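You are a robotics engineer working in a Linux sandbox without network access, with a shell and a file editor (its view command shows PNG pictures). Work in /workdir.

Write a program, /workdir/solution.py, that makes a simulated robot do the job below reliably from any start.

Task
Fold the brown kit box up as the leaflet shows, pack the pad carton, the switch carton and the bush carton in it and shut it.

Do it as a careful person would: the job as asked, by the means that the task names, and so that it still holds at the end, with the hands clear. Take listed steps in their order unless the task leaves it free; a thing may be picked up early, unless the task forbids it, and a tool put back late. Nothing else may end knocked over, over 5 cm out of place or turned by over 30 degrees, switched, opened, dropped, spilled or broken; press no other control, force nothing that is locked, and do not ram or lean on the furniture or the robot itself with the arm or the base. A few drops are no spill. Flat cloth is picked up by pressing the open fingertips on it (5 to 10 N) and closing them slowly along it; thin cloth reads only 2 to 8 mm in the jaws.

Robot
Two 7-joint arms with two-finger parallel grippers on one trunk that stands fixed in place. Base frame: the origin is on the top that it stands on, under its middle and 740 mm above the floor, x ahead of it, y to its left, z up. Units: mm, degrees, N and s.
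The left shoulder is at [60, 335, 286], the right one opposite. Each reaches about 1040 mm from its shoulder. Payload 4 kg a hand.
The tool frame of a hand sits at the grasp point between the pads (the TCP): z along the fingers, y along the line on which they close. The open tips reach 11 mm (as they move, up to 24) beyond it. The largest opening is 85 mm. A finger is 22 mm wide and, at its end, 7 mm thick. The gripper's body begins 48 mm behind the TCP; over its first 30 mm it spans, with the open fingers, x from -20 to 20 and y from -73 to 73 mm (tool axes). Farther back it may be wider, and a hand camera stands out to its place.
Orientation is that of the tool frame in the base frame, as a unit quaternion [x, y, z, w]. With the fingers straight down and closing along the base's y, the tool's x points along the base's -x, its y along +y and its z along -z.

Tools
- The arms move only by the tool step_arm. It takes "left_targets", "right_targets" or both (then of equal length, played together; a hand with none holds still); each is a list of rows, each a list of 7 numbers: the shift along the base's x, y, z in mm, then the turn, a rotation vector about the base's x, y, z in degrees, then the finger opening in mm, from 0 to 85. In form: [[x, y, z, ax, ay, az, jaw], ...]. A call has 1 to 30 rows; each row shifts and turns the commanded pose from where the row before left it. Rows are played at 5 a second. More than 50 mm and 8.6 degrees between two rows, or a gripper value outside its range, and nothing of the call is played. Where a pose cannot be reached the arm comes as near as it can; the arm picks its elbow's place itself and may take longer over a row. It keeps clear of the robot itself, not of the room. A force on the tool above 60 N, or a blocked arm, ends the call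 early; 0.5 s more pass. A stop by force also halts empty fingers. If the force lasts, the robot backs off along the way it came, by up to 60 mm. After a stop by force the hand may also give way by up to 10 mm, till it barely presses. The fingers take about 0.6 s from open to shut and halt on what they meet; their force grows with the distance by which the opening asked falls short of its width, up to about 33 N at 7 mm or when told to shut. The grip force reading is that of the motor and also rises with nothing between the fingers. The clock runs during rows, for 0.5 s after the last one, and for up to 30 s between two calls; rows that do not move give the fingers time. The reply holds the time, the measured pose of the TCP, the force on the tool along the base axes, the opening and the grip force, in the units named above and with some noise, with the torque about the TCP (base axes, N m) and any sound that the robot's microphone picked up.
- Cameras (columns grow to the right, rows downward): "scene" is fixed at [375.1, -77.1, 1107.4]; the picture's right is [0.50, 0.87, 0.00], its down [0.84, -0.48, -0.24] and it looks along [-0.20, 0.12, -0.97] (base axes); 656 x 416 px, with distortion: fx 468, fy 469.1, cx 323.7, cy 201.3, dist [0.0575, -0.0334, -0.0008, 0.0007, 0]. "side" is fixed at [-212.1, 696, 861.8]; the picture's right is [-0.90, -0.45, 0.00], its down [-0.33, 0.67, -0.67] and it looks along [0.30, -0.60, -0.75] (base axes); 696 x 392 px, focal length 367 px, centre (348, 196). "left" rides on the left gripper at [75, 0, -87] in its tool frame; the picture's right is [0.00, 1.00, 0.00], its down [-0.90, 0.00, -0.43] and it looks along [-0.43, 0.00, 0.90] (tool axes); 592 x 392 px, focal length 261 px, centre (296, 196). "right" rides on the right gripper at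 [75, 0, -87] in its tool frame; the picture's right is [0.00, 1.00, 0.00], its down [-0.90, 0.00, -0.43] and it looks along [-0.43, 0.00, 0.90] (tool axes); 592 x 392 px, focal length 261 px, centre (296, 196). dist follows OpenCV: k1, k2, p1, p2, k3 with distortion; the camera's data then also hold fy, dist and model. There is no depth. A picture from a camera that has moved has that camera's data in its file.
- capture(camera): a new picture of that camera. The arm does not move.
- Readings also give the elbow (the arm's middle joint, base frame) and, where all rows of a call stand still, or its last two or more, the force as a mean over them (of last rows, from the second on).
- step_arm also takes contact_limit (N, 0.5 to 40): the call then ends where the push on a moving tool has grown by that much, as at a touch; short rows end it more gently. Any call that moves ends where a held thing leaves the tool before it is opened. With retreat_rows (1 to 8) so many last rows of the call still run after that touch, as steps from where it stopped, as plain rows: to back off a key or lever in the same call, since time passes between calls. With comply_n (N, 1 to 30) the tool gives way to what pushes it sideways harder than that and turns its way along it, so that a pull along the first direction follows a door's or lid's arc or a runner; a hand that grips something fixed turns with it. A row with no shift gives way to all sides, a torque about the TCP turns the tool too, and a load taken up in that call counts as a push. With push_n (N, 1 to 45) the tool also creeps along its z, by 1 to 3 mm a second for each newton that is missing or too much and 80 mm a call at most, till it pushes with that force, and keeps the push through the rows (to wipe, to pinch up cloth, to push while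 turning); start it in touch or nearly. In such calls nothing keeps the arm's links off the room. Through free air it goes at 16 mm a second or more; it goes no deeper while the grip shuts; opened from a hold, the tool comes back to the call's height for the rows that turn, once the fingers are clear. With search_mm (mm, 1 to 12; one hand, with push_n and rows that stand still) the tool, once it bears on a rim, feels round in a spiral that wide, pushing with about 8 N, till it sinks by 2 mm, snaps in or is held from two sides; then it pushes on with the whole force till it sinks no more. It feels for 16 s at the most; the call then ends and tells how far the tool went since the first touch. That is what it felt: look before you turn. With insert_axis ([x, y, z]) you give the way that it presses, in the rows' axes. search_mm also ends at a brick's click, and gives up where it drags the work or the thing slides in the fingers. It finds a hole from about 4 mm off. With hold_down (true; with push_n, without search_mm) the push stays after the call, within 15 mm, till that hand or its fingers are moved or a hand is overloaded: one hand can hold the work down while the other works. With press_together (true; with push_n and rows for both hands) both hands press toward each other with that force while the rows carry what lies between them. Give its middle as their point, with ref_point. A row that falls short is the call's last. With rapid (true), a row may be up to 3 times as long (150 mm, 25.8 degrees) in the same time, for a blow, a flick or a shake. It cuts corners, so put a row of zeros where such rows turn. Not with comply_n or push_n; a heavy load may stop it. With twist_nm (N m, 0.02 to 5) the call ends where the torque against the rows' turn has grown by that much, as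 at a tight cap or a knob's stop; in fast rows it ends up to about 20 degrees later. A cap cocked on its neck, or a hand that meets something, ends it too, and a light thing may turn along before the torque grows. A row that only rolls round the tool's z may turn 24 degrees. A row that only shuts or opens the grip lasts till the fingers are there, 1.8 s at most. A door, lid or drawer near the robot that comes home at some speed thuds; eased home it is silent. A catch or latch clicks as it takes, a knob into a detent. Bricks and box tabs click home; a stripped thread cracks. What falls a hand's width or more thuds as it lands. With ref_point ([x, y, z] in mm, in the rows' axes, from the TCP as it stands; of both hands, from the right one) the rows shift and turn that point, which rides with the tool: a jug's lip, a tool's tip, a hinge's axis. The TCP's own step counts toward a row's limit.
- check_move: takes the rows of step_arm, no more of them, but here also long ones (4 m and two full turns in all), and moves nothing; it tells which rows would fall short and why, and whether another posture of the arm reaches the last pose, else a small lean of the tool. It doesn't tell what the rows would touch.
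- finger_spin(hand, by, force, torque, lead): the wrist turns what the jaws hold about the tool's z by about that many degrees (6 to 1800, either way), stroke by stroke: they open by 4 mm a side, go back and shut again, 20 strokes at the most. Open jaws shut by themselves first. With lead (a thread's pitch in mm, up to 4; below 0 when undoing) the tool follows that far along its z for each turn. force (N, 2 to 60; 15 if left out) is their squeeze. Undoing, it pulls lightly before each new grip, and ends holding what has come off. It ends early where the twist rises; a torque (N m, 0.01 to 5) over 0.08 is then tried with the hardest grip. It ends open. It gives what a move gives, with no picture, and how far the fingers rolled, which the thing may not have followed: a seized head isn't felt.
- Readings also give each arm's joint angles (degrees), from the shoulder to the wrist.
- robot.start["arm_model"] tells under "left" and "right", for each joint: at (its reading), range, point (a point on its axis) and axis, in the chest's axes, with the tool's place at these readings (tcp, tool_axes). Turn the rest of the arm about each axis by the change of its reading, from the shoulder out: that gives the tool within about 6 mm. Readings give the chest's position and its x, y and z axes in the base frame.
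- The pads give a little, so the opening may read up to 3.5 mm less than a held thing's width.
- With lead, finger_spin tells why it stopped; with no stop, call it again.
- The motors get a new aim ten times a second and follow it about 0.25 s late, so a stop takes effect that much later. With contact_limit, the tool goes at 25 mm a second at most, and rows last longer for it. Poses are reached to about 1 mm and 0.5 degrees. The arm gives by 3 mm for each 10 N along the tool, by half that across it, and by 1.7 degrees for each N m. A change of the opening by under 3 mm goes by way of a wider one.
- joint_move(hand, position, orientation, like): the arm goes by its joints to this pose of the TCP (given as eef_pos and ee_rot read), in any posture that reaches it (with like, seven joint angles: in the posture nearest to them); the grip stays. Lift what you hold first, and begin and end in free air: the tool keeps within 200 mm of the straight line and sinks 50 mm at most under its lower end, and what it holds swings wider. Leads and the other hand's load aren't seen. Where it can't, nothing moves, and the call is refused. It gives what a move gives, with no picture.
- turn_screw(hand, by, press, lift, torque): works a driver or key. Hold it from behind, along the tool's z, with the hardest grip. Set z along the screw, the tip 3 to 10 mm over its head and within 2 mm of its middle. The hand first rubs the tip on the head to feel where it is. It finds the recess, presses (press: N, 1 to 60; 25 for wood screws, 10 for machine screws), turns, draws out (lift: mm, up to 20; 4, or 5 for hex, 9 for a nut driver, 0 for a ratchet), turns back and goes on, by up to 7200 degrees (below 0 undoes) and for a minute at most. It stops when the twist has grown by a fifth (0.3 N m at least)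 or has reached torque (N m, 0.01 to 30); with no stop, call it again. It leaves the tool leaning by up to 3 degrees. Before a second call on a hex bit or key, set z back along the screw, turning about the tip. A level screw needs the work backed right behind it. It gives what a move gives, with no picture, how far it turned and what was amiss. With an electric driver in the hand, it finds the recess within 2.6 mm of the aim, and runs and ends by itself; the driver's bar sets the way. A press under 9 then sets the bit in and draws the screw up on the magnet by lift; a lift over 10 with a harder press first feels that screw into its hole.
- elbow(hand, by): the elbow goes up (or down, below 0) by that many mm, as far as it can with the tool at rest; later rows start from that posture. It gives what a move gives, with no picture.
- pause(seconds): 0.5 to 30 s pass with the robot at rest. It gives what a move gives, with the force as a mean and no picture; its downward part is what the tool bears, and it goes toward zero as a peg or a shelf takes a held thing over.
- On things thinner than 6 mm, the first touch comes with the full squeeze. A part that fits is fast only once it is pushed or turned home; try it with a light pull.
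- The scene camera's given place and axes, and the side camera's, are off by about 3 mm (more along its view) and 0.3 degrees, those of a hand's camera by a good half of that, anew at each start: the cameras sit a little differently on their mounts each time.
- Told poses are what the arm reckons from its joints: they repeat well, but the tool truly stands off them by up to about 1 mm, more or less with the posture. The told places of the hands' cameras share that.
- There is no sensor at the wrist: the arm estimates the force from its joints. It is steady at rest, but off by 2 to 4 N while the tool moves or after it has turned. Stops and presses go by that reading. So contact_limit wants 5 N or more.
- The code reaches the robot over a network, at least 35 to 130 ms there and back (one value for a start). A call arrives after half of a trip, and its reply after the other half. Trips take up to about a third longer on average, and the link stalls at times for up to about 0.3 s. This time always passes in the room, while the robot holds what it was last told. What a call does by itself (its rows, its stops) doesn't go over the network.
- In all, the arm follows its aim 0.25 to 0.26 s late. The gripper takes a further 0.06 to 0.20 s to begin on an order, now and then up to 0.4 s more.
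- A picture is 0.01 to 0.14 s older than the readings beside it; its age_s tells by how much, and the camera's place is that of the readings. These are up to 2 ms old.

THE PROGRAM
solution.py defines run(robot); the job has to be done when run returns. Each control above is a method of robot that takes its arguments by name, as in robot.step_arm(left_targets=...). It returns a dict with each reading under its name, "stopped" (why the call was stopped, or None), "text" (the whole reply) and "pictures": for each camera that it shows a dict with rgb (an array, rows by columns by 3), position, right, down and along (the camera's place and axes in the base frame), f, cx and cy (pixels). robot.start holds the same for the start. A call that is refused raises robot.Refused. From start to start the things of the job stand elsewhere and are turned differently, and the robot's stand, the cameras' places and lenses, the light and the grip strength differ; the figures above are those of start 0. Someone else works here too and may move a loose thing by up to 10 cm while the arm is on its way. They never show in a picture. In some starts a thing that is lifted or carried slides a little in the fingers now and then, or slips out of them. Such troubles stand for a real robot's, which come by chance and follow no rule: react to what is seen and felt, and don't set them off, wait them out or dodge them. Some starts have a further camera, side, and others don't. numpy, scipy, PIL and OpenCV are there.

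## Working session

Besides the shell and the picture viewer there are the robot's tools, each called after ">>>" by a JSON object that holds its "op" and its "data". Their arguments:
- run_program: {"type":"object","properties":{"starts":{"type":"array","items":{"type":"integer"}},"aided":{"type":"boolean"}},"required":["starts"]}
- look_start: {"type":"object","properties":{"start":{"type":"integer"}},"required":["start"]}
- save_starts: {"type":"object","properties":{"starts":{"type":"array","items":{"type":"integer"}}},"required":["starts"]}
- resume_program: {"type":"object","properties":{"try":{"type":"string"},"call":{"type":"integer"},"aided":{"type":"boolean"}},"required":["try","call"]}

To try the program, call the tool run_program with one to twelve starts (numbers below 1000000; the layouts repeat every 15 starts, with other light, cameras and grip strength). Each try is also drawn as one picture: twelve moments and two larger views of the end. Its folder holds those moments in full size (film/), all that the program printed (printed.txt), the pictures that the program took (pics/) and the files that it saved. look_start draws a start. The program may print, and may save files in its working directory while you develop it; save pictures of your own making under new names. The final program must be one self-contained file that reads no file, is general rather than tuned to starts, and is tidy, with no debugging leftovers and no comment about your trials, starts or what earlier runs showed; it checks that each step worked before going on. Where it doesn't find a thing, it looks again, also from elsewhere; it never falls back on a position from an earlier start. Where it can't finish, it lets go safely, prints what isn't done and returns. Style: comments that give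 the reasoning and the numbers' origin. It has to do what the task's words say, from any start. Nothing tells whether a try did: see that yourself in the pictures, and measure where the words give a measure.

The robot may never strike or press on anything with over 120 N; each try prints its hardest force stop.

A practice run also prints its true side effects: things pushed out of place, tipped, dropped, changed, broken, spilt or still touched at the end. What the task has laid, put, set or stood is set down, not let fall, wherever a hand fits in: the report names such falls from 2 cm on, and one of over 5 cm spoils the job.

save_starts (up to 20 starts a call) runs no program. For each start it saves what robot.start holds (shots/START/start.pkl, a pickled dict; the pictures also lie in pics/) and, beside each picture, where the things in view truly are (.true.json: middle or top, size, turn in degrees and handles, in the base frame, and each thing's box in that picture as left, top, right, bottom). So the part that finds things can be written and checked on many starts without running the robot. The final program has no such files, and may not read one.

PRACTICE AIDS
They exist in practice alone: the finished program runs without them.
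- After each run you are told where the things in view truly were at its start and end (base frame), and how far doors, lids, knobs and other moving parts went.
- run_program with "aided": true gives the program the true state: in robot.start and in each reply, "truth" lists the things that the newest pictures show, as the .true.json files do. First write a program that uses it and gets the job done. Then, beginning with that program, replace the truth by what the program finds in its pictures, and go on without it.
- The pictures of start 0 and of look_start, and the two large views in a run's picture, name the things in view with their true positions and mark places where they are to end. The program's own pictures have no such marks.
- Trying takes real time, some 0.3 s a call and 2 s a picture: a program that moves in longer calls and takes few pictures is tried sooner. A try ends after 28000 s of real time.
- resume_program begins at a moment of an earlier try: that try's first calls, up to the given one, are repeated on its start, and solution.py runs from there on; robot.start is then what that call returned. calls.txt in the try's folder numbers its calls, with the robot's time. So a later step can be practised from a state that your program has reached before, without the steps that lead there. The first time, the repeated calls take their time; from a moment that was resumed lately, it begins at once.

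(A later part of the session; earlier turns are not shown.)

View /workdir/tmp/a.jpg

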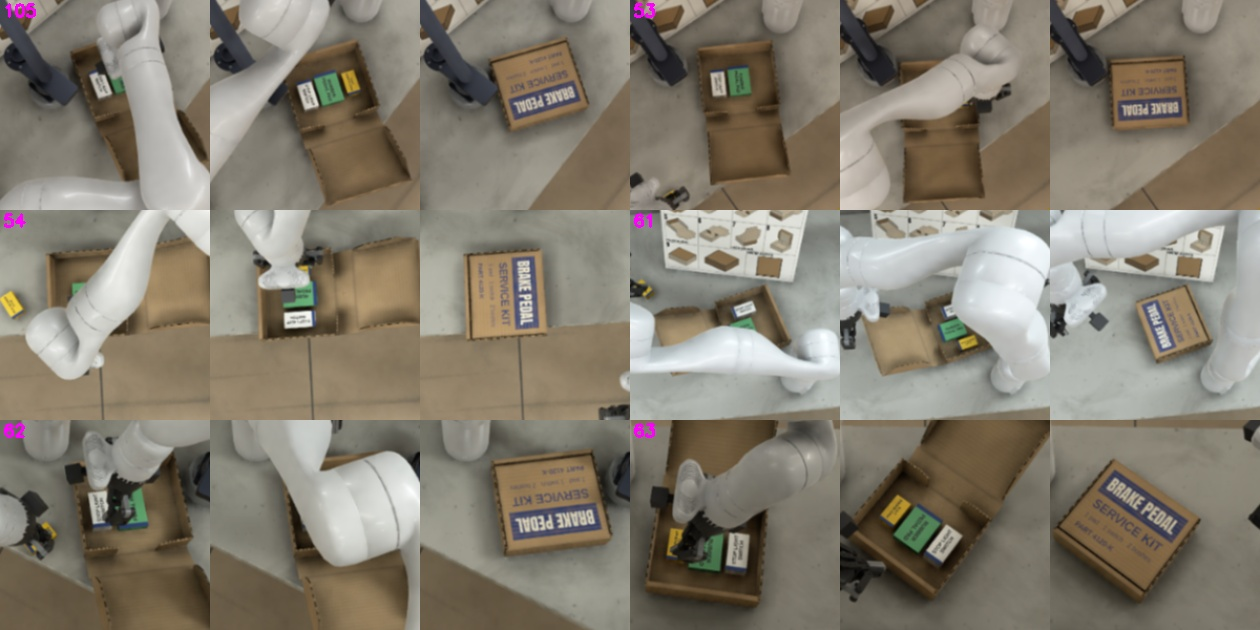

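```bash
cd /workdir; cat src/p4b_plan.py
```

```text
# ---------------------------------------------------------------- planning

Plan = namedtuple("Plan", "merit hand way q hold hold_q")


def plans(room, job, place, now=None, enough=1.0, cache=None):
    """Ways to share a job out between the arms with the box at a place, the best first.
    Of equally good ones, those that move the joints least from where they are now are liked."""
    def effort(hand, q):
        return 0 * q[..., 0] if now is None else swing(q, now[hand]) / 700

    found, cache = [], {} if cache is None else cache
    for hand in HANDS:
        other = OTHER[hand]
        work = room.options(hand, place.pose(job.stack))
        work = work._replace(merit=np.minimum(work.merit, job.merit[work.path]))
        if not (work.merit > 0).any():
            continue
        if job.hold is None:
            found.append((work.merit.max(), Plan(work.merit.max(), hand, *[None] * 4)))
            continue
        if (other, job.hold) not in cache:
            holds = room.options(other, place.pose(HOLD_STACKS[job.hold]))
            backed = (room.inside(place.to_base(HOLD_STACKS[job.hold].p[1, holds.path])) - 15) / 25
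            holds = holds._replace(merit=np.minimum(holds.merit, backed))
            cache[other, job.hold] = holds, arm_balls(other, holds.q[-1], 0.0)
        holds, hold_balls = cache[other, job.hold]
        hold_merit = np.minimum(holds.merit, job.hold_merit[holds.path])
        cost = effort(hand, work.q[0]) + 0.15 * work.path / len(job.ways)
        best = 0.0
        for k in np.argsort(cost - work.merit)[:12]:
            usable = np.nonzero(hold_merit > max(best - 0.2, 0))[0]
            if not len(usable) or work.merit[k] < best - 0.2 or (now is None and best >= enough):
                break
            balls = arm_balls(hand, work.q[:, k], job.stack.jaw[:, work.path[k]])
            gap = (to_balls(hold_balls[usable], balls.reshape(-1, 3), np.tile(RADII, len(balls)))
                   - RADII).min(1)
            merit = np.minimum(np.minimum(hold_merit[usable], work.merit[k]), (gap - 8) / 34)
            liking = merit - cost[k] - effort(other, holds.q[1, usable])
            i = usable[liking.argmax()]
            best = max(best, merit[liking.argmax()])
            found.append((liking.max(), Plan(merit[liking.argmax()], hand, work.path[k], work.q[0, k],
                                             holds.path[i], holds.q[0, i])))
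        if now is None and best >= enough:
            break
    return [plan for _, plan in sorted(found, key=lambda f: -f[0]) if plan.merit > 0]


def footing(room, place):
    """How well the bench bears the box's middle strip, on which the hands press and over which
    its weight lies."""
    return room.inside(place.to_base(oblong(120, 280))).min()


def suits(room, job, place, cache, moved=True):
    """The merit of a place for a job. Where the box already lies, a near thing will do."""
    card, gap = (job.card, 6) if moved else (job.raised, -3)
    if footing(room, place) < gap - (6 if job.hold in (None, "front") else 20):
        return 0.0
    if room.gaps(place.to_base(card)).min() < gap:
        return 0.0
    return max([plan.merit for plan in plans(room, job, place, enough=0.6, cache=cache)], default=0.0)


def shift_between(a, b):
    """How far the box's corners go from one place to the other."""
    return np.hypot(b.x - a.x, b.y - a.y) + 2.2 * abs(wrap(b.yaw - a.yaw))


class Routes:
    """The shortest ways by which the box can slide from where it lies to all other places,
    turned if there are grips on it. Flat card may lie under the robot's feet, and is soon drawn
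    out from there."""

    def __init__(self, room, angles, start, grips):
        def hindrance(places):
            """The least gap round the card and a hand on it, and a toll for card under the feet."""
            points = lay(dots, places)
            fixed, stand = room.gaps(points, stand=False), to_stand(points)
            gap = np.where(dots[:, 2] > 8, np.minimum(fixed, stand), fixed).min(1)
            if grips:
                hands = np.min([room.gaps(lay(grips.stack.p[1, :12], places) + z * Z) for z in (70, 150)], 0)
                gap = np.minimum(gap, hands.max(1) - 60)
            return gap, 1 + (stand < 0).sum(1) / 10

        dots = card_dots(angles)[::4]
        yaws = start.yaw - room.bench.yaw + np.arange(0, 360, 10 if grips else 360)
        places = np.vstack([start, room.places(20, yaws)])
        leeway = norm(self.corner(places) - self.corner(start)) / 4  # none is asked of the start
        borne = room.inside(lay(oblong(120, 280), places)).min(1)
        kept = (borne >= np.minimum(-30, borne[0] + leeway - 3)) & (norm(places[:, :2]) < 850)
        places, leeway = places[kept], leeway[kept]
        gap, toll = np.hstack([hindrance(part) for part in np.array_split(places, len(places) // 500 + 1)])
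        kept = gap >= np.minimum(14, gap[0] + leeway - 3)
        self.places, toll = places[kept], toll[kept]
        self.tree = cKDTree(self.corner(self.places))
        steps = self.tree.sparse_distance_matrix(self.tree, 38, output_type="coo_matrix")
        self.cost, self.before = dijkstra(steps.multiply(toll).tocsr(), indices=0, return_predecessors=True)

    @staticmethod
    def corner(places):
        """Places as points whose distances tell how far the box's corners move."""
        x, y, yaw = np.transpose(places)
        return np.stack([x, y, 130 * cos(yaw), 130 * sin(yaw)], -1)

    def length(self, goal):
        off, k = self.tree.query(self.corner(goal))
        return self.cost[k] if off < 25 else np.inf

    def to(self, goal):
        """The places after the start up to a goal."""
        route, k = [goal], self.before[self.tree.query(self.corner(goal))[1]]
        while k > 0:
            route.append(Place(*self.places[k]))
            k = self.before[k]
        return route[::2][::-1]


def good_place(room, stages, routes, turning, toll):
    """The place for the box where most of the coming jobs can be done without moving it again.
    A sample of the bench is tried, the denser the nearer, and then the best ones' neighbours."""
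    def worth(place):
        count, sure, cache = 0.0, 1.0, {}
        for jobs in stages:
            merits = sorted((suits(room, job, place, cache) for job in jobs), reverse=True)
            effort.extend(merits)
            for ease in ramp(np.array(merits), 0.1, 0.6) ** 0.5:
                sure *= 0.75 + 0.25 * ease if count else ease ** 2  # a nudge may mend one lack
                count += sure * ease
            if sure < 0.45:
                break
        return count - routes.length(place) / 130 - toll(place) if count > 0.2 else -np.inf

    tried, effort = {}, []
    order = routes.cost * np.random.default_rng(0).random(len(routes.cost)) ** 0.4
    for k in np.argsort(order)[:np.isfinite(order).sum()]:
        tried[Place(*routes.places[k])] = worth(Place(*routes.places[k]))
        if np.count_nonzero(effort) > 250:
            break
    for step in (20, 14, 8):
        for best in sorted(tried, key=tried.get)[-2:]:
            for move in np.vstack([np.eye(3), -np.eye(3)]) * [step, step, 0.4 * step * turning]:
                place = Place(*(best + move).round(3))
                tried[place] = tried[place] if place in tried else worth(place)
    if not np.isfinite(max(tried.values())):
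        raise Trouble("there is no place where the arms reach the box")
    return max(tried, key=tried.get)


CUBE = grid(np.linspace(-0.5, 0.5, 9), np.linspace(-0.5, 0.5, 7), [-0.5, 0, 0.5])


class Carton(namedtuple("Carton", "p R size")):
    """A carton: its middle, its axes as columns, and its length, width and height along them."""

    @property
    def half(self):
        """How far it extends above and below its middle."""
        return np.abs(self.R[2]) @ self.size / 2

    @property
    def flat(self):
        return self.p[2] < self.size[2] / 2 + CARD + 0.1

    @property
    def place(self):
        return Place(*self.p[:2], atan2(-self.R[0, 1], self.R[1, 1]))

    @property
    def dots(self):
        return CUBE * self.size @ self.R.T + self.p

    def at(self, place, z=0.0, roll=0):
        """The carton lying at a place, flat or rolled onto its side."""
        lying = self._replace(R=rx(roll))
        return place.pose(lying._replace(p=(z + lying.half) * Z))

    def pose(self, grip):
        return Pose(self.p + self.R @ grip.p, self.R @ grip.R, grip.jaw)


GRIP_AXES = np.array([np.column_stack([np.cross(y, z), y, z]) for y in (X, -X, Y, -Y, Z, -Z)
                      for angle in np.arange(0, 360, 11.25) for z in [about(y, angle) @ np.roll(y, 1)]])


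def raised(pose, by):
    """A pose moved upward in the plane of the pads."""
    return shifted(pose, by * unit(Z - pose.R[2, 1] * pose.R[:, 1]))


def has_room(pose, dots):
    """Whether a hand can come down to a pose."""
    return all(hand_gap(way, dots) > 5 and finger_gap(way, dots) > 2.5 for way in (
        pose, raised(pose, 18), raised(pose, 36), shifted(pose, 75 * Z), shifted(pose, 130 * Z)))


def carton_grips(carton, goal, dots):
    """The grips on a carton (its frame) that serve both where it lies and at a goal, each with
    how awkward it is (degrees of tilt). The tips stay 4 mm over what it stands on. The carton comes 40 mm
    into the jaws at the most, and just 12 mm where the hand has no room for more."""
    tilts = np.maximum(*(acos(-GRIP_AXES[..., 2] @ c.R[2]) for c in (carton, goal)))
    for k in np.nonzero(tilts < 36 + acos(carton.R[2] @ goal.R[2]) / 4)[0]:
        axes = GRIP_AXES[k]
        width, extent = carton.size @ np.abs(axes[:, 1:])
        surface = -0.5 / (np.abs(axes[:, 2]) / carton.size).max()
        deepest = min(40 - extent / 2, *((c.half - 4 - 11 * x - (width / 2 + 14) * y) / z
                                         for c in (carton, goal) for x, y, z in [np.abs(c.R[2] @ axes)]))
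        for depth in [deepest] * int(deepest > surface + 8) + [surface + 12] * int(deepest > surface + 14):
            grip = tip_at(depth * axes[:, 2], axes, width)
            if all(has_room(c.pose(grip)._replace(jaw=min(85, width + spare)), dots)
                   for c, spare in ((carton, 16), (goal, 7))):
                yield grip, tilts[k] + 15 * (depth < deepest)
                break


def carton_route(room, carton, goal, dots):
    """Twelve points for a carton's underside, from over where it lies to over a goal: above the
    bench, well away from the robot's stand, and no higher than the dots underneath demand."""
    a, b = carton.p * [1, 1, 0], goal.p * [1, 1, 0]
    radius, t = np.hypot(*carton.size[:2]) / 2, np.linspace(0, 1, 12)[:, None]
    bends = grid(*[np.arange(-240, 241, 40)] * 2, [0])
    routes = a + (b - a) * t + 4 * t * (1 - t) * bends[:, None]
    away = cdist(routes.reshape(-1, 3)[:, :2], dots[:, :2]) - 12 - norm(b - a) / 15
    under_hand = np.interp(away, (radius, radius + 1, 75, 105, 106), (0, 45, 60, 85, 500))  # its outline
    routes[..., 2] = np.maximum(0, (dots[:, 2] - under_hand).max(1)).reshape(-1, 12) + 17
    gap = np.min([room.gaps(routes + z * Z) for z in (15, 70)], 0)[:, 1:-1]
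    edge = room.inside(routes)[:, 1:-1].min(1)
    cost = (norm(bends) + 2 * np.maximum(0, 140 - gap).mean(1) + 3 * np.maximum(0, 70 - edge)
            + 3 * routes[..., 2].max(1))
    cost[(gap.min(1) < radius + 5) | (edge < 20)] = np.inf
    return routes[cost.argmin()] if np.isfinite(cost.min()) else None


def carton_paths(room, carton, goals, dots):
    """Hand paths (base frame) that take a carton to one of some goals at one spot: over it, at
    it, along a route and at the goal. With each path goes its goal."""
    route = carton_route(room, carton, goals[0], dots)
    if route is None:
        return [], []
    # Close by its column an arm can only reach with the hand leaning outward.
    found, t, middle = [], np.linspace(0, 1, len(route)), route[len(route) // 2]
    lean_axis = unit(np.cross(Z, middle - SHOULDER * [1, np.sign(middle[1]), 1]))
    for goal, alike in itertools.product(goals, (rz(0), rz(180), rx(180), ry(180))):
        end = goal._replace(R=goal.R @ alike)
        turn = turn_between(carton.R, end.R)
        for (grip, tilt), lean in itertools.product(carton_grips(carton, end, dots), (0, 25)):
            leans = lean * np.minimum(1, 3 * np.minimum(t, 1 - t))
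            borne = [Carton(point + 20 * sin(a) * Z, about(lean_axis, a) @ about(turn, part) @ carton.R, carton.size)
                     for point, part, a in zip(route, t, leans)]
            at, way = carton.pose(grip), [shifted(c.pose(grip), c.half * Z) for c in borne]
            over = shifted(at, 75 * Z)._replace(jaw=min(85, grip.jaw + 16))
            if min(hand_gap(pose, dots[dots[:, 2] > 40]) for pose in way) > 18:
                tight = 60 * (grip.jaw > 75)
                found.append((tilt + lean + tight + norm(turn) / 12, [over, at, *way, end.pose(grip)], goal))
    found.sort(key=lambda f: f[0])
    return [f[1] for f in found], [f[2] for f in found]


def drag_paths(room, carton, dots):
    """Hand paths that press on a carton's top and draw it 30 mm to where there is most room."""
    def freedom(shift):
        near = cdist((carton.dots + shift)[:, :2], standing[:, :2]).min(1, initial=60)
        return min(near.min(), room.inside(carton.dots + shift).min(), room.gaps(carton.dots + shift).min()) + near.mean()

    standing = dots[dots[:, 2] > 8]
    top = carton.p + (np.divide(carton.size, 2) / np.maximum(np.abs(carton.R[2]), 1e-3)).min() * Z
    shifts = sorted(30 * rz(np.arange(0, 360, 15)) @ X, key=lambda shift: -freedom(shift / 2) - freedom(shift))
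    presses = [pressing(top, azimuth, tilt, flip) for tilt in (10, 25) for azimuth in range(0, 360, 30) for flip in (1, -1)]
    return [[shifted(press, 75 * Z), press, shifted(press, shift)] for shift in shifts[:2] for press in presses
            if has_room(press, dots) and has_room(shifted(press, shift), dots)]


def best_arm(room, paths, now):
    """An arm for one of some paths (base frame; the earlier, the better liked): the hand, the
    path's number and the postures along it. None if no arm can play any."""
    chances = []
    for hand in HANDS if paths else ():
        found = room.options(hand, stacked(paths))
        cost = swing(found.q[0], now[hand]) / 700 + 0.4 * found.path / len(paths)
        chances += [(merit - c, c, hand, k, q) for merit, c, k, q in zip(found.merit, cost, found.path, found.q[0])]
    best, liking = None, -np.inf
    for hope, cost, hand, k, q in sorted(chances, key=lambda chance: -chance[0])[:40]:
        if hope < liking + 0.05:
            break
        trace, merit = room.rehearse(hand, q, paths[k])
        if merit > 0.05 and merit - cost > liking:
            best, liking = (hand, k, trace), merit - cost
    return best
```

```bash
cd /workdir; cat src/p1_geometry.py src/p3_box.py
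```

```text
import contextlib
import copy
import functools
import itertools
import re
from collections import namedtuple

import cv2
import numpy as np
from scipy import ndimage, optimize
from scipy.sparse.csgraph import dijkstra
from scipy.spatial import cKDTree
from scipy.spatial.distance import cdist
from scipy.spatial.transform import Rotation

# ---------------------------------------------------------------- geometry

X, Y, Z = np.eye(3)
HANDS = ("left", "right")
OTHER = {"left": "right", "right": "left"}
Pose = namedtuple("Pose", "p R jaw")  # a hand: TCP, tool axes as columns, opening


class Trouble(Exception):
    """A step could not be done."""


class Unreachable(Trouble):
    """The arms can't do a thing where it lies."""


class Blocked(Trouble):
    """An arm finds no way to a posture."""

    def __init__(self, hand, q):
        super().__init__("the %s arm finds no free way" % hand)
        self.goal = hand, q


def _turn(degrees, i, j):
    a = np.radians(degrees)
    m = np.zeros(np.shape(a) + (3, 3))
    m[..., 3 - i - j, 3 - i - j] = 1
    m[..., i, i] = m[..., j, j] = np.cos(a)
    m[..., j, i] = np.sin(a)
    m[..., i, j] = -m[..., j, i]
    return m


def rx(degrees):
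    return _turn(degrees, 1, 2)


def ry(degrees):
    return _turn(degrees, 2, 0)


def rz(degrees):
    return _turn(degrees, 0, 1)


def about(axis, degrees):
    return Rotation.from_rotvec(np.asarray(axis, float) * degrees, degrees=True).as_matrix()


def sin(degrees):
    return np.sin(np.radians(degrees))


def cos(degrees):
    return np.cos(np.radians(degrees))


def atan2(y, x):
    return np.degrees(np.arctan2(y, x))


def acos(x):
    return np.degrees(np.arccos(np.clip(x, -1, 1)))


def wrap(degrees):
    return (degrees + 180) % 360 - 180


def norm(v):
    return np.sqrt(np.einsum("...i,...i->...", v, v))


def unit(v):
    v = np.asarray(v, float)
    return v / np.maximum(norm(v), 1e-9)[..., None]


def turn_between(r0, r1):
    return Rotation.from_matrix(r1 @ r0.T).as_rotvec(degrees=True)


class Place(namedtuple("Place", "x y yaw")):
    """Where a thing lies on the bench."""

    def to_base(self, points):
        return np.asarray(points, float) @ rz(self.yaw).T + [self.x, self.y, 0]

    def from_base(self, points):
        return (np.asarray(points, float) - [self.x, self.y, 0]) @ rz(self.yaw)

    def pose(self, pose):
        return pose._replace(p=self.to_base(pose.p), R=rz(self.yaw) @ pose.R)

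    def local(self, pose):
        return pose._replace(p=self.from_base(pose.p), R=rz(-self.yaw) @ pose.R)


def lay(points, places):
    """A thing's points with it lying at each of an array of places."""
    return points @ np.swapaxes(rz(places[:, 2]), 1, 2) + (places * [1, 1, 0])[:, None]


def ramp(value, low, high):
    return np.clip((value - low) / (high - low), 0, 1)


def oblong(length, width, z=0.0, x=0.0):
    return np.array([[-1, -1, 0], [1, -1, 0], [1, 1, 0], [-1, 1, 0]]) * [length / 2, width / 2, 0] + [x, 0, z]


def grid(xs, ys, yaws):
    return np.stack(np.meshgrid(xs, ys, yaws), -1).reshape(-1, 3).astype(float)


def between(a, b, mm, degrees, jaw=85.0):
    """The poses after a up to b, in steps no longer than those given."""
    turn = turn_between(a.R, b.R)
    n = int(max(norm(b.p - a.p) / mm, norm(turn) / degrees, abs(b.jaw - a.jaw) / jaw)) + 1
    return [Pose(a.p + (b.p - a.p) * t, about(turn, t) @ a.R, a.jaw + (b.jaw - a.jaw) * t)
            for t in np.arange(1, n + 1) / n]


def filled(path, mm=25.0, degrees=8.0):
    return path[:1] + [p for a, b in zip(path, path[1:]) for p in between(a, b, mm, degrees)]


def stacked(paths):
    """Paths of equal length as one Pose of arrays (step, path, ...)."""
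    return Pose(*(np.array([[pose[k] for pose in step] for step in zip(*paths)]) for k in range(3)))


def shifted(pose, by):
    return pose._replace(p=pose.p + by)


def reach(jaw):
    """How far the fingertips stand beyond the TCP: they swing on links of 57.5 mm,
    from 11 mm when open to 24 mm when shut."""
    return np.sqrt(57.5 ** 2 - (jaw / 2 - 5.5) ** 2) - 33.0


def tip_at(point, axes, jaw, y=0.0, x=0.0):
    """The pose that puts the spot (x, y) of the fingertips' plane at a point."""
    return Pose(np.asarray(point, float) - axes @ [x, y, reach(jaw)], axes, float(jaw))


def facing(z, x):
    """Tool axes with the fingers along z and the camera towards x."""
    z = unit(z)
    x = unit(x - z * np.dot(x, z))
    return np.column_stack([x, np.cross(z, x), z])


# ---------------------------------------------------------------- the box

# The flat blank as measured in the hand cameras' pictures. Box frame: the origin is under the
# middle of the floor, x points to the right side and y to the lid. The card is 3 mm thick and
# bends about its middle. pivot is a point of a panel's crease, out leads away from the crease.
# The box can rock on the crease between floor and back wall, so their angles count from the bench.
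CARD = 3.0
Panel = namedtuple("Panel", "parent pivot out length outline")


def _panels():
    def across(half):
        return half + [(-x, y) for x, y in half[::-1]]

    table = {
        "floor": (None, (0, 86.9), (0, -1), across([(96.5, -86.5), (96.5, 86.9)])),
        "front wall": ("floor", (0, -86.5), (0, -1), across([(97.5, -139.6), (97.5, -86.5)])),
        "wall top": ("front wall", (0, -139.6), (0, -1), across([(93.5, -146.4), (93.5, -139.6)])),
        "inner wall": ("wall top", (0, -146.4), (0, -1), across([(91.5, -197.5), (93.5, -146.4)])),
        "back wall": (None, (0, 86.9), (0, 1), across([(97, 86.9), (97, 139.8)])),
        "lid": ("back wall", (0, 139.8), (0, 1), across([(92.2, 139.8), (92.2, 302.7)])),
        "flap": ("lid", (0, 302.7), (0, 1), across([(86, 302.7), (76, 346.7)]))}
    ear = [(100, 83.2), (148.3, 83.2), (148.3, 125), (138, 142.5), (100, 142.5)]
    wing = [(92.2, 146), (100, 147), (110, 154), (120, 165), (136, 194), (136, 277), (92.2, 295)]
    side = [(96.5, -84.5), (149.7, -84.5), (149.7, 84.5), (96.5, 84.5)]
    for which, s in (("left", -1), ("right", 1)):
        table[which + " side"] = ("floor", (96.5 * s, 0), (s, 0), np.multiply(side, [s, 1])[::s])
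        table[which + " wing"] = ("lid", (92.2 * s, 235), (s, 0), np.multiply(wing, [s, 1])[::s])
        for end, e in (("front", -1), ("back", 1)):
            table["%s %s ear" % (which, end)] = (which + " side", (96.5 * s, 83.2 * e), (0, e),
                                                 np.multiply(ear, [s, e])[::s * e])
    panels = {}
    for name, (parent, pivot, out, outline) in table.items():
        pivot, out = np.r_[pivot, CARD / 2], np.r_[out, 0.0]
        outline = np.c_[outline, np.full(len(outline), CARD / 2)]
        panels[name] = Panel(parent, pivot, out, ((outline - pivot) @ out).max(), outline)
    return panels


PANELS = _panels()
UNMOVED = np.eye(3), np.zeros(3)


def frames(angles):
    """For each panel, the turn and the shift that take it from the flat blank to its place
    when the creases are at these angles (flat where none is given)."""
    found = {}
    for name, panel in PANELS.items():
        turn, shift = found.get(panel.parent, UNMOVED)
        own = turn @ about(np.cross(panel.out, Z), angles.get(name, 0.0))
        found[name] = own, shift + (turn - own) @ panel.pivot
    return found


def rocked(angles, onto_lid):
    """The state with the box lying on its lid, or on its floor. The raised body's weight opens
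    the crease between them by a fifth."""
    bend = angles.get("back wall", 0) + angles.get("floor", 0) / 0.8
    return {**angles, "floor": 0.8 * bend * onto_lid, "back wall": bend * (not onto_lid)}


def outlines(angles):
    return [PANELS[name].outline @ turn.T + shift for name, (turn, shift) in frames(angles).items()]


def _dots(outline, step=10.0):
    rim = [a + (b - a) * t for a, b in zip(outline, np.roll(outline, -1, 0))
           for t in np.linspace(0, 1, int(norm(b - a) / step) + 1, endpoint=False)]
    low, high = outline.min(0), outline.max(0)
    inner = [(x, y, CARD / 2) for x in np.arange(low[0], high[0], 2.2 * step)
             for y in np.arange(low[1], high[1], 2.2 * step)
             if cv2.pointPolygonTest(outline[:, :2].astype(np.float32), (x, y), True) > 8]
    return np.array(rim + inner)


DOTS = {name: _dots(panel.outline) for name, panel in PANELS.items()}


def card_dots(*states, above=-1.0, without=()):
    """Dots all over the card (box frame) in each of these states, above a height."""
    dots = np.vstack([DOTS[name] @ turn.T + shift
                      for angles in states for name, (turn, shift) in frames(angles).items()
                      if name not in without])
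    return np.unique(dots[dots[:, 2] > above].round(), axis=0)


class Crease:
    """A panel's crease as it lies in the box frame. Its points are given by how far they are
    out (along the unfolded panel), up (where the panel points at 90 degrees) and along it."""

    def __init__(self, name, angles):
        panel = PANELS[name]
        turn, shift = frames(angles).get(panel.parent, UNMOVED)
        self.origin, self.out, self.up = turn @ panel.pivot + shift, turn @ panel.out, turn @ Z
        self.axis = np.cross(self.out, self.up)

    def point(self, out, up, along=0.0):
        return self.origin + out * self.out + up * self.up + along * self.axis

    def ray(self, degrees):
        return cos(degrees) * self.out + sin(degrees) * self.up
```

```bash
cd /workdir; cat src/p4_jobs.py
```

```text
# ---------------------------------------------------------------- the folds

def link(length, angle):
    return length * np.array([cos(angle), sin(angle)])


class Pusher:
    """Shut fingers that push a panel with their flank, the stiff way of the fingers. They lean
    along the crease as wanted, and 4 degrees inward so that the leading edge is the lowest."""

    def __init__(self, crease, along, lean, flip, stand=94):
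        self.crease, self.along, self.lean, self.flip = crease, along, lean, flip
        self.axes = facing(-cos(lean) * crease.ray(stand) - sin(lean) * crease.axis,
                           flip * crease.ray(stand - 90))
        self.low = -np.sign(round(self.axes[:, 1] @ crease.up, 3))

    def at(self, out, up, flank=1, along=None):
        """The tips' leading (1) or trailing (-1) edge at a point."""
        point = self.crease.point(out, up, self.along if along is None else along)
        return tip_at(point, self.axes, 0, 7 * self.low, -11 * self.flip * flank)

    def against(self, hinge, angle, length, inset=16.0, gap=0.0, along=None):
        """Against the outside of a panel that points at an angle from a hinge (out, up): the
        flank on its edge while it overhangs, then the tips on its face, inset from the edge."""
        if angle < 90:
            spot = length * cos(angle) + gap, max(-hinge[1], length * sin(angle) - inset)
        else:
            spot = (length - inset) * cos(angle), (length - inset) * sin(angle)
        face = np.add(hinge, spot) + CARD / 2 * np.array([sin(angle), max(0, -cos(angle))])
        return self.at(*face, 1 if angle < 184 else -1, along)

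    def astride(self, out, up, twist):
        """Open fingers at the front wall: the lower one's flank holds the inner wall in, and a
        twist brings the upper one over the wall's top."""
        point = self.crease.point(out, up - 92 * abs(sin(self.lean)), 18 * np.sign(self.lean))
        axes = rz(twist * np.sign(self.lean)).T @ self.axes
        return tip_at(point, axes, 85, 49.5 * self.low, 11 * self.flip)


class Sweeper:
    """Shut fingers that swing an ear round. They push far from its crease and close to the
    side's, which would otherwise be the one to yield."""

    def __init__(self, crease, axes):
        self.crease, self.axes = crease, axes
        self.hull = np.array([[x, y * way, z] for x in (-11, 11) for way in (-1, 1)
                              for y, z in ((7, 0), (13, -8), (13, -30))]) @ axes.T

    def at(self, angle, gap=0.0):
        """Towards 90 degrees the fingers rise and draw in. Their friction then lifts the ear's
        tip over the floor's slot, in which it would catch."""
        c = self.crease
        radius = np.interp(angle, (0, 20, 100, 150), (50, 54, 34, 42))
        height = np.interp(angle, (45, 105, 150), (19, 27, 22))
        height += 15 * norm(self.axes[:2, 2])  # the fingers' links stay above the walls
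        return self.against(c.point(0, 0, height * np.sign(c.axis[2])) + radius * c.ray(angle),
                            c.ray(angle + 90), gap)

    def against(self, touch, ahead, gap):
        return tip_at(touch - ((self.hull @ ahead).max() + CARD / 2 + gap) * ahead, self.axes, 0)

    def nudge(self):
        """Round the corner and against the side, which the ear's fold has pushed outward."""
        c = self.crease
        return [self.against(c.point(out, 0, 36 * np.sign(c.axis[2])), c.up, gap)
                for out, gap in ((40, 18), (-25, 18), (-25, -4), (-25, 12))]


class LidHand:
    """The hand behind the lid, whose fingers close along the box. Spots are (out, up) from the
    back wall's crease; the hand stands at 90 degrees when upright, less when leaning back."""

    def __init__(self, lean, flip):
        self.crease, self.lean, self.flip = Crease("back wall", {}), lean, flip

    def at(self, spot, stand, jaw, ahead):
        """The line of the tips' plane that lies so far ahead of its middle, at a spot."""
        z = -cos(self.lean) * self.crease.ray(stand) - sin(self.lean) * self.crease.axis
        axes = facing(z, self.flip * np.cross(self.crease.ray(stand + 90), z))
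        lowest = -11 * np.sign(round(axes[2, 0], 3))
        return tip_at(self.crease.point(*spot), axes, jaw, self.flip * ahead, lowest)

    def round_flap(self, angle, jaw, up=0):
        """Round the flap with the lid at an angle. Open fingers stay higher, clear of the bench;
        on the way up, the hand draws the flap straight again."""
        stand = np.interp(angle, (30, 96), (60, 96))
        return self.at(link(216.5, angle) + link(13 + jaw / 6, stand) + link(up, 72), stand, jaw, 0)

    def behind(self, angle, gap=0):
        return self.at(link(216, angle) - link(22, 80) + (gap + 3, 0), 60, 0, 7)

    def on_lid(self, lid, distance, jaw=0):
        spot = link(52.9, 90) + link(distance, 90 + lid) + link(CARD / 2, lid)
        return self.at(spot, 60, jaw, jaw / 2 + 7 * (lid < 60))

    def swing(self, start):
        return [self.behind(a) for a in np.linspace(start, 92, 5)] + [
            self.on_lid(lid, distance) for lid, distance in ((15, 135), (30, 120))]


def pressing(spot, azimuth, tilt, flip):
    """Shut fingers that press on a spot with an edge of their tips, leaning to an azimuth."""
    away = rz(azimuth) @ X
    return tip_at(spot, facing(-cos(tilt) * Z - sin(tilt) * away, -flip * away), 0, 0, -11 * flip)


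def _holds(xs, ys, z=CARD, tilts=((25, 1), (25, -1), (42, 1)), approach=lambda y: 75 * Z):
    return [[shifted(pose, approach(y)), pose] for x in xs for y in ys for azimuth in range(0, 360, 30)
            for tilt, flip in tilts for pose in [pressing((x, y, z), azimuth, tilt, flip)]]


LID_HANDS = [LidHand(lean, flip) for lean in (0, 12, -12, 24, -24) for flip in (1, -1)]
# The front hand leans so far back that the flap's edge swings past it.
TUCKERS = [Pusher(Crease("front wall", {}), 0, lean, flip, stand - abs(lean) / 6)
           for lean in (0, 15, -15, 30, -30) for stand, flip in ((61, 1), (53, -1), (48, 1), (45, -1))]
HOLDS = {"floor": _holds((-40, 0, 40), (-30, 50)),
         # along the chord on which a spot of the raised lid comes down
         "lid": _holds((-25, 0, 25), (180, 220), approach=lambda y: (0.67 * (y - 87) + 32) * rx(20) @ Z),
         "middle": _holds((0, -15, 15), (55,)),  # in line with a pull, which so can't turn the box
         "steep": _holds((-25, 0, 25), (-18, 0), tilts=((25, 1), (14, 1), (14, -1))),  # clear of the upright lid
         "rim": _holds((-50, 0, 50), (-83,), 56),
         "front": [[way.at(20, 110), way.at(2, 36), way.at(50, 36), way.at(-14, 75)] for way in TUCKERS]}
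HOLD_STACKS = {panel: stacked(paths) for panel, paths in HOLDS.items()}


class Job:
    """A piece of work on some panels for one hand, while the other holds the box: the ways to do
    it, and each one's main poses (box frame) beside the states that the card then is in."""

    def __init__(self, hold, ways, outline, states, panels):
        self.hold, self.ways, self.paths = hold, ways, [outline(way) for way in ways]
        self.stack, self.card = stacked(self.paths), card_dots(*states)
        self.raised = self.card[self.card[:, 2] > 8]
        rest = [card_dots(state, without=panels) for state in states]
        self.merit = np.array([min(map(hand_gap, path, rest)) for path in self.paths]) / 5
        before = card_dots(rocked(states[0], False), above=8)
        self.hold_merit = np.array([
            1 if hold == "front" else min(hand_gap(path[0], before) - 20, hand_gap(path[1], self.raised) - 8) / 12
            for path in HOLDS.get(hold, ())])


def pushers(crease, alongs, leans=(0, 15, -15, 30, -30)):
    return [Pusher(crease, along, lean, flip) for lean in leans for along in alongs for flip in (1, -1)]


def bent(angles, name, angle):
    """The state with one crease at an angle. A side's ears meet the flat card at 135 degrees,
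    and are bent back from there on."""
    ears = {name.replace("side", end + " ear"): -2.8 * (angle - 135) for end in ("front", "back")}
    return {**angles, **(ears if "side" in name and angle > 135 else {}), name: angle}


def fold_job(angles, name, top):
    length, bends = PANELS[name].length, np.minimum((45, 90, 125, top), top)
    angles = rocked(angles, PANELS[name].parent == "lid")
    alongs = (0, 18, -18) if "wing" in name else (0, 30, -30)
    return Job(PANELS[name].parent, pushers(Crease(name, angles), alongs), lambda way: [
        way.at(length + 10, 85), way.at(length + 10, 0),
        *(way.against((0, 0), angle, length) for angle in bends)],
        [bent(angles, name, angle) for angle in (0, 20, *bends)], [name])


def ear_job(angles, name, top):
    ways = [Sweeper(Crease(name, angles), about(rz(azimuth) @ X, tilt) @ facing(-Z, rz(roll) @ X))
            for tilt, azimuth in [(0, 0)] + [(11, a) for a in range(0, 360, 45)]
            for roll in (0, 90, 180, 270)]
    ways = [way for way in ways if way.axes[:, 2] @ way.crease.ray(100) > -0.06]  # the tips lead
    now, front = angles[name], "front" in name
    return Job("floor", ways, lambda way: [
        shifted(way.at(now, 14), 65 * Z), way.at(now, 14), *map(way.at, (20, 60, 110, top)),
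        *way.nudge()[1:3] * front],
        [bent(angles, name, angle) for angle in (now, now, 20, 60, 110, top, 85, 85)], [name])


# Front wall, wall top and inner wall (degrees) and the tips' inset, on the way over. The inner
# crease is folded first and goes soft. Then the wall top stays steep and carries the tabs clear
# over the floor; folded first itself, it would jam them on the floor short of their slots.
FRONT = ("front wall", "wall top", "inner wall")
ROLL = ((0, 4, 11, 16), (0, 12, 22, 15), (0, 20, 34, 13), (0, 20, 60, 13), (0, 20, 88, 16),
        (10, 22, 80, 14), (30, 25, 78, 12), (55, 25, 78, 9), (80, 25, 78, 4), (90, 30, 80, 21),
        (90, 45, 85, 16))


def roll_path(way):
    end = 18 * np.sign(way.lean)
    return [way.against(link(53.1, a) + link(6.8, a + b), a + b + c, 51.1, inset, along=end)
            for a, b, c, inset in ROLL]


def roll_job(angles, name, top):
    ways = pushers(Crease(name, angles), (53, -53, 0), (27, -27, 22, -22, 31, -31))
    states = [(0, 0, 0), ROLL[0], *ROLL[2::2], (top, top, top)]
    return Job("middle", ways, lambda way: [
        way.at(124, 85), way.at(124, 0), *roll_path(way)[2::2], way.astride(-7, 56, 12)],
        [{**angles, **dict(zip(FRONT, state))} for state in states],
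        FRONT + ("left front ear", "right front ear"))


LID = ("back wall", "lid", "flap", "left wing", "right wing")


def raise_job(angles, name, top):
    return Job("steep", LID_HANDS, lambda way: [
        way.round_flap(0, 64, 70), way.round_flap(0, 64), way.round_flap(30, 0), way.round_flap(60, 0),
        way.round_flap(top, 0), way.round_flap(42, 50, 45)],
        [bent(angles, name, angle) for angle in (0, 0, 30, 60, top - 2, 42)], LID)


def rock_job(angles, name, top):
    """Shut fingers go round the back crease and take the raised front wall along. The box's
    halves nearly balance, so it goes over gently."""
    spots = [Crease(name, angles).point(*link(158, a)) for a in (88, 68, 48, 28)]
    ways = [(azimuth, tilt, flip) for tilt in (8, 25, 40) for azimuth in range(0, 360, 30) for flip in (1, -1)]
    return Job(None, ways, lambda way: [pressing(spot, *way) for spot in spots],
               [rocked(angles, onto_lid) for onto_lid in (True, True, False, False)], [])


def carry_job(angles):
    """Pinches on the sides that stand upright, with the fingers still open."""
    grips = [tip_at(crease.point(0, 26 + abs(lean) / 4, along),
                    facing(-cos(lean) * crease.up - sin(lean) * crease.axis, flip * crease.axis), CARD)._replace(jaw=30)
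             for lean in (0, 12, -12, 24, -24) for along in (0, 35, -35) for flip in (1, -1)
             for side in HANDS if angles.get(side + " side", 0) > 75
             for crease in [Crease(side + " side", angles)]]
    return grips and Job(None, grips, lambda grip: [shifted(grip, 65 * Z), grip], [angles] * 2, [])


def pack_job(angles, name, top):
    """That a hand reaches down into the box, closing across the pad carton and along the other
    two, beside which the fingers have no room."""
    ways = [rz(turn + 90 * (name == "pad")) @ ry(tilt) @ facing(-Z, X) for tilt in (0, 11, -11) for turn in (0, 180)]
    return Job(None, ways, lambda axes: [tip_at((SLOTS[name], 3, z), axes, 70) for z in (110, 7)], [angles] * 2, [])


def lid_slope(angles):
    """The direction of the lid's far edge from the foot of the back wall, up to the upright."""
    return min(angles["back wall"] + 0.75 * angles.get("lid", 0), 88)


def shut_job(angles, name, top):
    return Job("front", LID_HANDS, lambda way: [
        shifted(way.behind(lid_slope(angles), 30), 80 * Z), way.behind(lid_slope(angles), 30),
        way.behind(65), way.behind(92), way.on_lid(45, 100), way.on_lid(top, 76, 85)],
        [angles, angles, {**angles, "back wall": 65}]
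        + [{**angles, "back wall": 90, name: angle} for angle in (5, 45, top)], LID)


# The leaflet's steps; those of a stage can be taken in either order. top is how far the crease
# is bent, result what is left of that: held for some seconds, a crease keeps 58 % of its bend.
# - The sides end upright, or their ears would stand too high for the inner wall to pass.
# - The front ears end a little short of square, so that the front wall closes them.
# - The wings end leaning inward and so find their way between the sides by themselves.
# - The flap ends far short of square: it springs against the front wall and keeps the lid shut.
# - Flat card can't be gripped, so the flap is turned up a little as a handle for the back wall.
# - Wings and flap can only be creased with the bench behind the lid. The hand that presses the
#   lid down rocks the box onto it; afterwards it is rocked back.
# - The back wall only stays upright once the wings hook behind the back ears.
Step = namedtuple("Step", "name job top result")
SET_TIME = 4.5  # seconds; a longer hold adds nothing
SLOTS = {"pad": -2, "switch": 55, "bush": -57}  # a row across the box, with equal gaps of 11 mm
HANDLE = Step("flap", fold_job, 60, {"flap": 33})
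STAGES = [
    [Step(s + " side", fold_job, 155, {s + " side": 89, s + " front ear": -30, s + " back ear": -30})
     for s in HANDS],
    [Step(s + " front ear", ear_job, 152, {s + " front ear": 84}) for s in HANDS],
    [Step("front wall", roll_job, 90, dict.fromkeys(FRONT + ("left front ear", "right front ear"), 90))],
    [Step(s + " back ear", ear_job, 155, {s + " back ear": 89}) for s in HANDS],
    [HANDLE],
    [Step("back wall", raise_job, 96, {"back wall": 39, "flap": 16})],
    [Step(s + " wing", fold_job, 165, {s + " wing": 96}) for s in HANDS],
    [Step("flap", fold_job, 108, {"flap": 62})],
    [Step("floor", rock_job, 0, {"floor": 0, "back wall": 35})],
    *([Step(name, pack_job, 0, {})] for name in SLOTS),
    [Step("lid", shut_job, 90, {"back wall": 89, "lid": 91, "flap": 88})]]
```

```bash
cd /workdir; cat src/p5b_eyes.py
```

```text
class Eyes(Arms):
    """Keeps track of the box, its creases and the cartons, and moves the arms among them."""

    def __init__(self, robot):
        super().__init__(robot)
        self.box, self.angles, self.cartons = None, {}, {}
        self.dropped = set()  # cartons that have slipped and not yet been set down by hand
        self.stages = [list(stage) for stage in STAGES]
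        self.holding = None  # the hand that presses the box down, the panel, which of HOLDS, and how hard
        self.home = {hand: self.joints(hand) for hand in HANDS}
        self.cameras = Cameras(robot.start["pictures"])
        self.pictures, self.pictured = [], None

    def views(self):
        """What the cameras show; the pictures serve till the robot next moves."""
        if self.pictured is not self.reply:
            robot, self.pictured = robot_balls(self.reply), self.reply
            self.pictures = [View(camera, self.robot.capture(camera=camera)["pictures"][camera], robot)
                             for camera in self.cameras.part]
        return [self.cameras.correct(view) for view in self.pictures]

    def look_round(self, rise):
        """Pictures with the hands raised and rolled, which is safe before the room is known."""
        views, ways = [], {hand: np.sign(self.joints(hand)[6]) * MIRROR[hand][1] for hand in HANDS}
        for up in (rise, 0):
            for hand in HANDS:
                raised = shifted(self.told[hand], up * Z)
                self.play(hand, [raised, raised._replace(R=rz(90 * ways[hand]) @ raised.R)], mm=40, degrees=8)
            views += [view for view in self.views() if view.camera in HANDS or not up]
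        return views

    def looks(self, *points):
        """Views from where the cameras are, and then of each point from a side not yet taken."""
        yield self.views()
        taken = [view.position for view in self.views() if view.camera in HANDS]
        dots = self.box.to_base(card_dots(self.angles))
        for point in points:
            poses = [Pose(point - axes @ [30, 0, 250], axes, 85.0) for tilt in (20, 0, 40)
                     for azimuth in range(0, 360, 30) for axes in [rz(azimuth) @ ry(tilt) @ facing(-Z, X)]]
            poses = [pose for pose in poses if hand_gap(pose, dots) > 70
                     and (unit(taken - point) @ unit(pose.p + pose.R @ HAND_BALLS[6, :3] - point)).max() < cos(33)]
            try:
                hand, _ = self.alone([[pose] for pose in poses])
            except (Unreachable, Blocked):
                continue
            taken += [view.position for view in self.views() if view.camera == hand]
            yield self.views()

    def survey(self):
        """Find the room, the flat blank and the cartons."""
        views = self.views()
        for rise in (130, 50, -110):
            views += self.look_round(rise)
            leaflet = find_leaflet(views)
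            bench = leaflet and find_bench(views, leaflet)
            blank = bench and find_blank(views, Room(bench, leaflet))
            if blank:
                break
        else:
            raise Trouble("the leaflet, the bench or the flat box can't be found")
        self.room = Room(bench, leaflet)
        self.box = self.cameras.fit([s for view in views for s in box_sightings(view, self.room, blank, {})], blank)
        bare = self.room.places(25, [0]) * [1, 1, 0]
        self.cameras.balance(views, bare[np.min([self.room.inside(bare), self.room.gaps(bare), to_balls(
            bare, self.box.to_base(card_dots({})), 0)], 0) > 30])
        for name in CARTONS:
            self.find_carton(name, self.box.to_base(0 * Z), [self.cameras.correct(view) for view in views])

    def spot_box(self, doubtful=()):
        """Take the box's place from the present views. False if they don't show it."""
        def sightings(place, angles, names):
            return [s for view in self.views() for s in box_sightings(view, self.room, place, angles, names)]

        def likeness(angles):
            whole = sightings(self.box, angles, PANELS)
            return total(whole, np.array([track(whole, self.box, 18, 150)]), 6)[0]

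        if self.angles.get("floor") and not self.holding:  # it may have rocked back by itself
            self.note("way", likeness(self.angles), likeness(rocked(self.angles, False)))  # dev
            self.angles = rocked(self.angles, likeness(self.angles) + 15 > likeness(rocked(self.angles, False)))
        firm = self.angles, firm_panels(self.angles, doubtful)
        place = track(sightings(self.box, *firm), self.box, 18, 150)
        if not is_seen(sightings(place, *firm), place):
            return False
        self.set_box(self.cameras.fit(sightings(place, *firm), place))
        return True

    def set_box(self, place):
        for name in filter(self.in_box, self.cartons):
            self.cartons[name] = place.pose(self.box.local(self.cartons[name]))
        self.box = place

    def in_box(self, name):
        return (np.abs(self.box.from_base(self.cartons[name].p)[:2]) < (96, 85)).all()

    def is_packed(self, name):
        """Whether a carton has been laid in its lane, clear of where the lid and its flap come."""
        carton = self.box.local(self.cartons[name])
        in_lane = (np.abs(carton.dots - (SLOTS[name], 6, 0)) < (carton.size[1] / 2 + 8, 72, 46)).all()
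        return in_lane and name not in self.dropped

    def see_box(self):
        if not any(self.spot_box() for _ in self.looks(*[self.box.to_base(0 * Z)] * 3)):
            raise Trouble("the box can't be seen")

    def gauge(self, name, expected, states, earlier=()):
        """Read a crease's angle: which of some states do the views show? Where they show little,
        the expected angle is the likeliest."""
        self.angles[name] = expected
        self.spot_box([other for other in states[0] if states[0][other] != states[-1][other]])
        scores = crease_scores([*earlier, *self.views()], self.room, self.box, self.angles, states)
        surprise = ramp(np.abs([state[name] - expected for state in states]), 2, 14)
        self.angles.update(states[np.argmax(scores - 3 * surprise)])
        return self.angles[name]

    def inspect(self, name, expected, least, states):
        """Make sure that a crease has kept some angle; two more looks come before a no."""
        earlier, middle = [], Crease(name, self.angles).point(0, 20)
        for views in self.looks(*[self.box.to_base(middle)] * 2):
            if self.gauge(name, expected, states, earlier) >= least:
                return
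            earlier += [view for view in views if view.camera in HANDS]
        raise Trouble("the %s stands at %d degrees only" % (name, self.angles[name]))

    def see_carton(self, name):
        """Follow a carton, unless the robot or the box hide it."""
        carton, posed = self.cartons[name], frames(self.angles)
        top = self.box.from_base(carton.p + carton.half * Z)
        views = [view for view in self.views() for eye in [self.box.from_base(view.position)]
                 if card_depth(eye, unit(top - eye)[None], posed)[0] > norm(top - eye)]
        if carton.flat:
            sightings = carton_sightings(views, name, carton.p[2] - carton.half)
            place = either_way(sightings, track(sightings, carton.place, 10, 35))
            count, mean = quality(sightings, place, 3)
            gone = count >= 20 and mean < 0.3
            if is_seen(sightings, place):
                self.cartons[name] = self.lying(name, place)
        else:
            views = [view for view in views
                     if norm(view.position - carton.p) < 300 and np.isfinite(view.read(carton.dots[None])).all()]
            gone = views and fallen_quality(views, name, carton) < 0.12
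        if gone:
            self.find_fallen(name, carton.p)
            raise Trouble("the %s carton isn't where it was" % name)

    def see_cartons(self):
        for name in itertools.filterfalse(self.is_packed, self.cartons):
            self.see_carton(name)

    def find_fallen(self, name, near):
        """Look for a carton near a point from three sides, and else on the whole bench."""
        views = []
        for new in self.looks(*[near * [1, 1, 0]] * 2):
            views += [view for view in new if all(norm(view.position - old.position) > 20 for old in views)]
        self.spot_box()
        carton = find_fallen(views, name, near, [self.box.to_base(panel) for panel in outlines(self.angles)])
        self.note("fallen", name, near, carton)  # dev
        if carton is None:
            self.find_carton(name, near * [1, 1, 0], views)
        elif abs(carton.R[2, 2]) > cos(9) and carton.p[2] < carton.size[2] / 2 + 9:
            self.cartons[name] = self.lying(name, carton.place)
        else:
            self.cartons[name] = carton

    def find_carton(self, name, near, earlier):
        """Search the whole bench for a flat carton: from here, then round a point, then elsewhere."""
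        places = self.room.places(12, np.arange(0, 180, 20))
        places = places[self.room.gaps(places * [1, 1, 0]) > 10]
        for views in self.looks(near, near, *self.room.bench.to_base(oblong(600, 300))):
            place = find_flat([*earlier, *(view for view in views if view not in earlier)], name, places)
            if place:
                self.cartons[name] = self.lying(name, place)
                return
        raise Trouble("the %s carton can't be found" % name)

    def lying(self, name, place):
        over = self.box.from_base([*place[:2], 10])
        on_card = np.isfinite(card_depth(over, -Z[None], frames(self.angles))[0])
        return Carton(None, None, CARTONS[name].size).at(place, CARD * on_card)

    def things(self):
        dots = card_dots(self.angles, rocked(self.angles, bool(self.holding) and self.holding[1] == "lid"), above=15)
        cameras = np.array([shot["position"] for camera, shot in self.robot.start["pictures"].items()
                            if camera not in HANDS])
        return [(cameras, 150.0)] + [(self.box.to_base(dots), 4.0)] * bool(len(dots))

    def holds(self, hand, width):
        return max(1, width - 5) < self.measured(hand).jaw < width + 5

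    def is_laden(self, hand):
        return self.measured(hand).jaw > self.told[hand].jaw + 2

    def withdraw(self, hand):
        if self.holding and self.holding[0] == hand:
            self.holding = None
            self.resync(hand)
        now = self.told[hand]
        if now.p[2] > 105:
            return
        # Straight up till the tips are over the walls, and then aside if there is need.
        clear = shifted(now, max(0, 86 - now.p[2]) * Z)
        paths = [[now, clear, shifted(now, (112 - now.p[2]) * Z + aside)]
                 for aside in [0 * X, *(30 * rz(np.arange(0, 360, 45)) @ X)]]
        ends = np.array([follow(hand, [self.joints(hand)], filled(path))[0][-1, 0] for path in paths])
        merit = self.room.merit(hand, ends[None], now.jaw, [self.balls(OTHER[hand])])
        self.play(hand, paths[np.argmax(np.minimum(merit, 0.3))][1:], mm=25)

    def let_go(self, hand, jaw):
        self.play(hand, [self.told[hand]._replace(jaw=min(jaw, 85))], jaw=85, rest=3)
        self.withdraw(hand)

    def hands_off(self):
        for hand in sorted(HANDS, key=lambda hand: bool(self.holding) and self.holding[0] == hand):
            if self.is_laden(hand):
                self.let_go(hand, self.measured(hand).jaw + 15)
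            self.withdraw(hand)

    def go_home(self):
        """Both arms back to where they began, as far as there is a way; one may wait for the other."""
        for hand in HANDS + HANDS[:1]:
            with contextlib.suppress(Blocked):
                self.take_posture(hand, self.home[hand])

    def take_posture(self, hand, q):
        if swing(self.joints(hand), q) > 8:
            self.travel(hand, Pose(*forward(hand, q)[2:], self.told[hand].jaw), q, self.things())

    def make_way(self, hand, avoid):
        """Take an arm out of the way of some postures of the other, by as little as will do."""
        self.withdraw(hand)
        now, jaw = self.joints(hand), self.told[hand].jaw
        aloft = np.array([[a, b, 0, c, 0, np.copysign(d, now[5]), now[6]] for a in range(-150, 151, 15)
                          for b in (-27, -10, 10) for c in (50, 80) for d in (40, 90)])
        q = np.vstack([now, aloft, (now + aloft) / 2])
        others = [(arm_balls(OTHER[hand], posture, 85.0), RADII) for posture in avoid]
        gap = self.room.clearance(hand, q, jaw, [self.balls(OTHER[hand])] + others + self.things(), 40)
        self.take_posture(hand, q[np.argmax(np.minimum(gap, 40) - 0.02 * np.abs(q - now).max(1))])

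    def alone(self, paths):
        """Bring an arm to the start of one of some paths (base frame), with the other arm out
        of its way. Returns the hand and the path's number."""
        best = best_arm(self.room, paths, {hand: self.joints(hand) for hand in HANDS})
        if best is None:
            raise Unreachable("no arm reaches")
        hand, k, trace = best
        self.withdraw(hand)
        self.make_way(OTHER[hand], trace[::3])
        self.travel(hand, paths[k][0], trace[0], self.things())
        return hand, k
```

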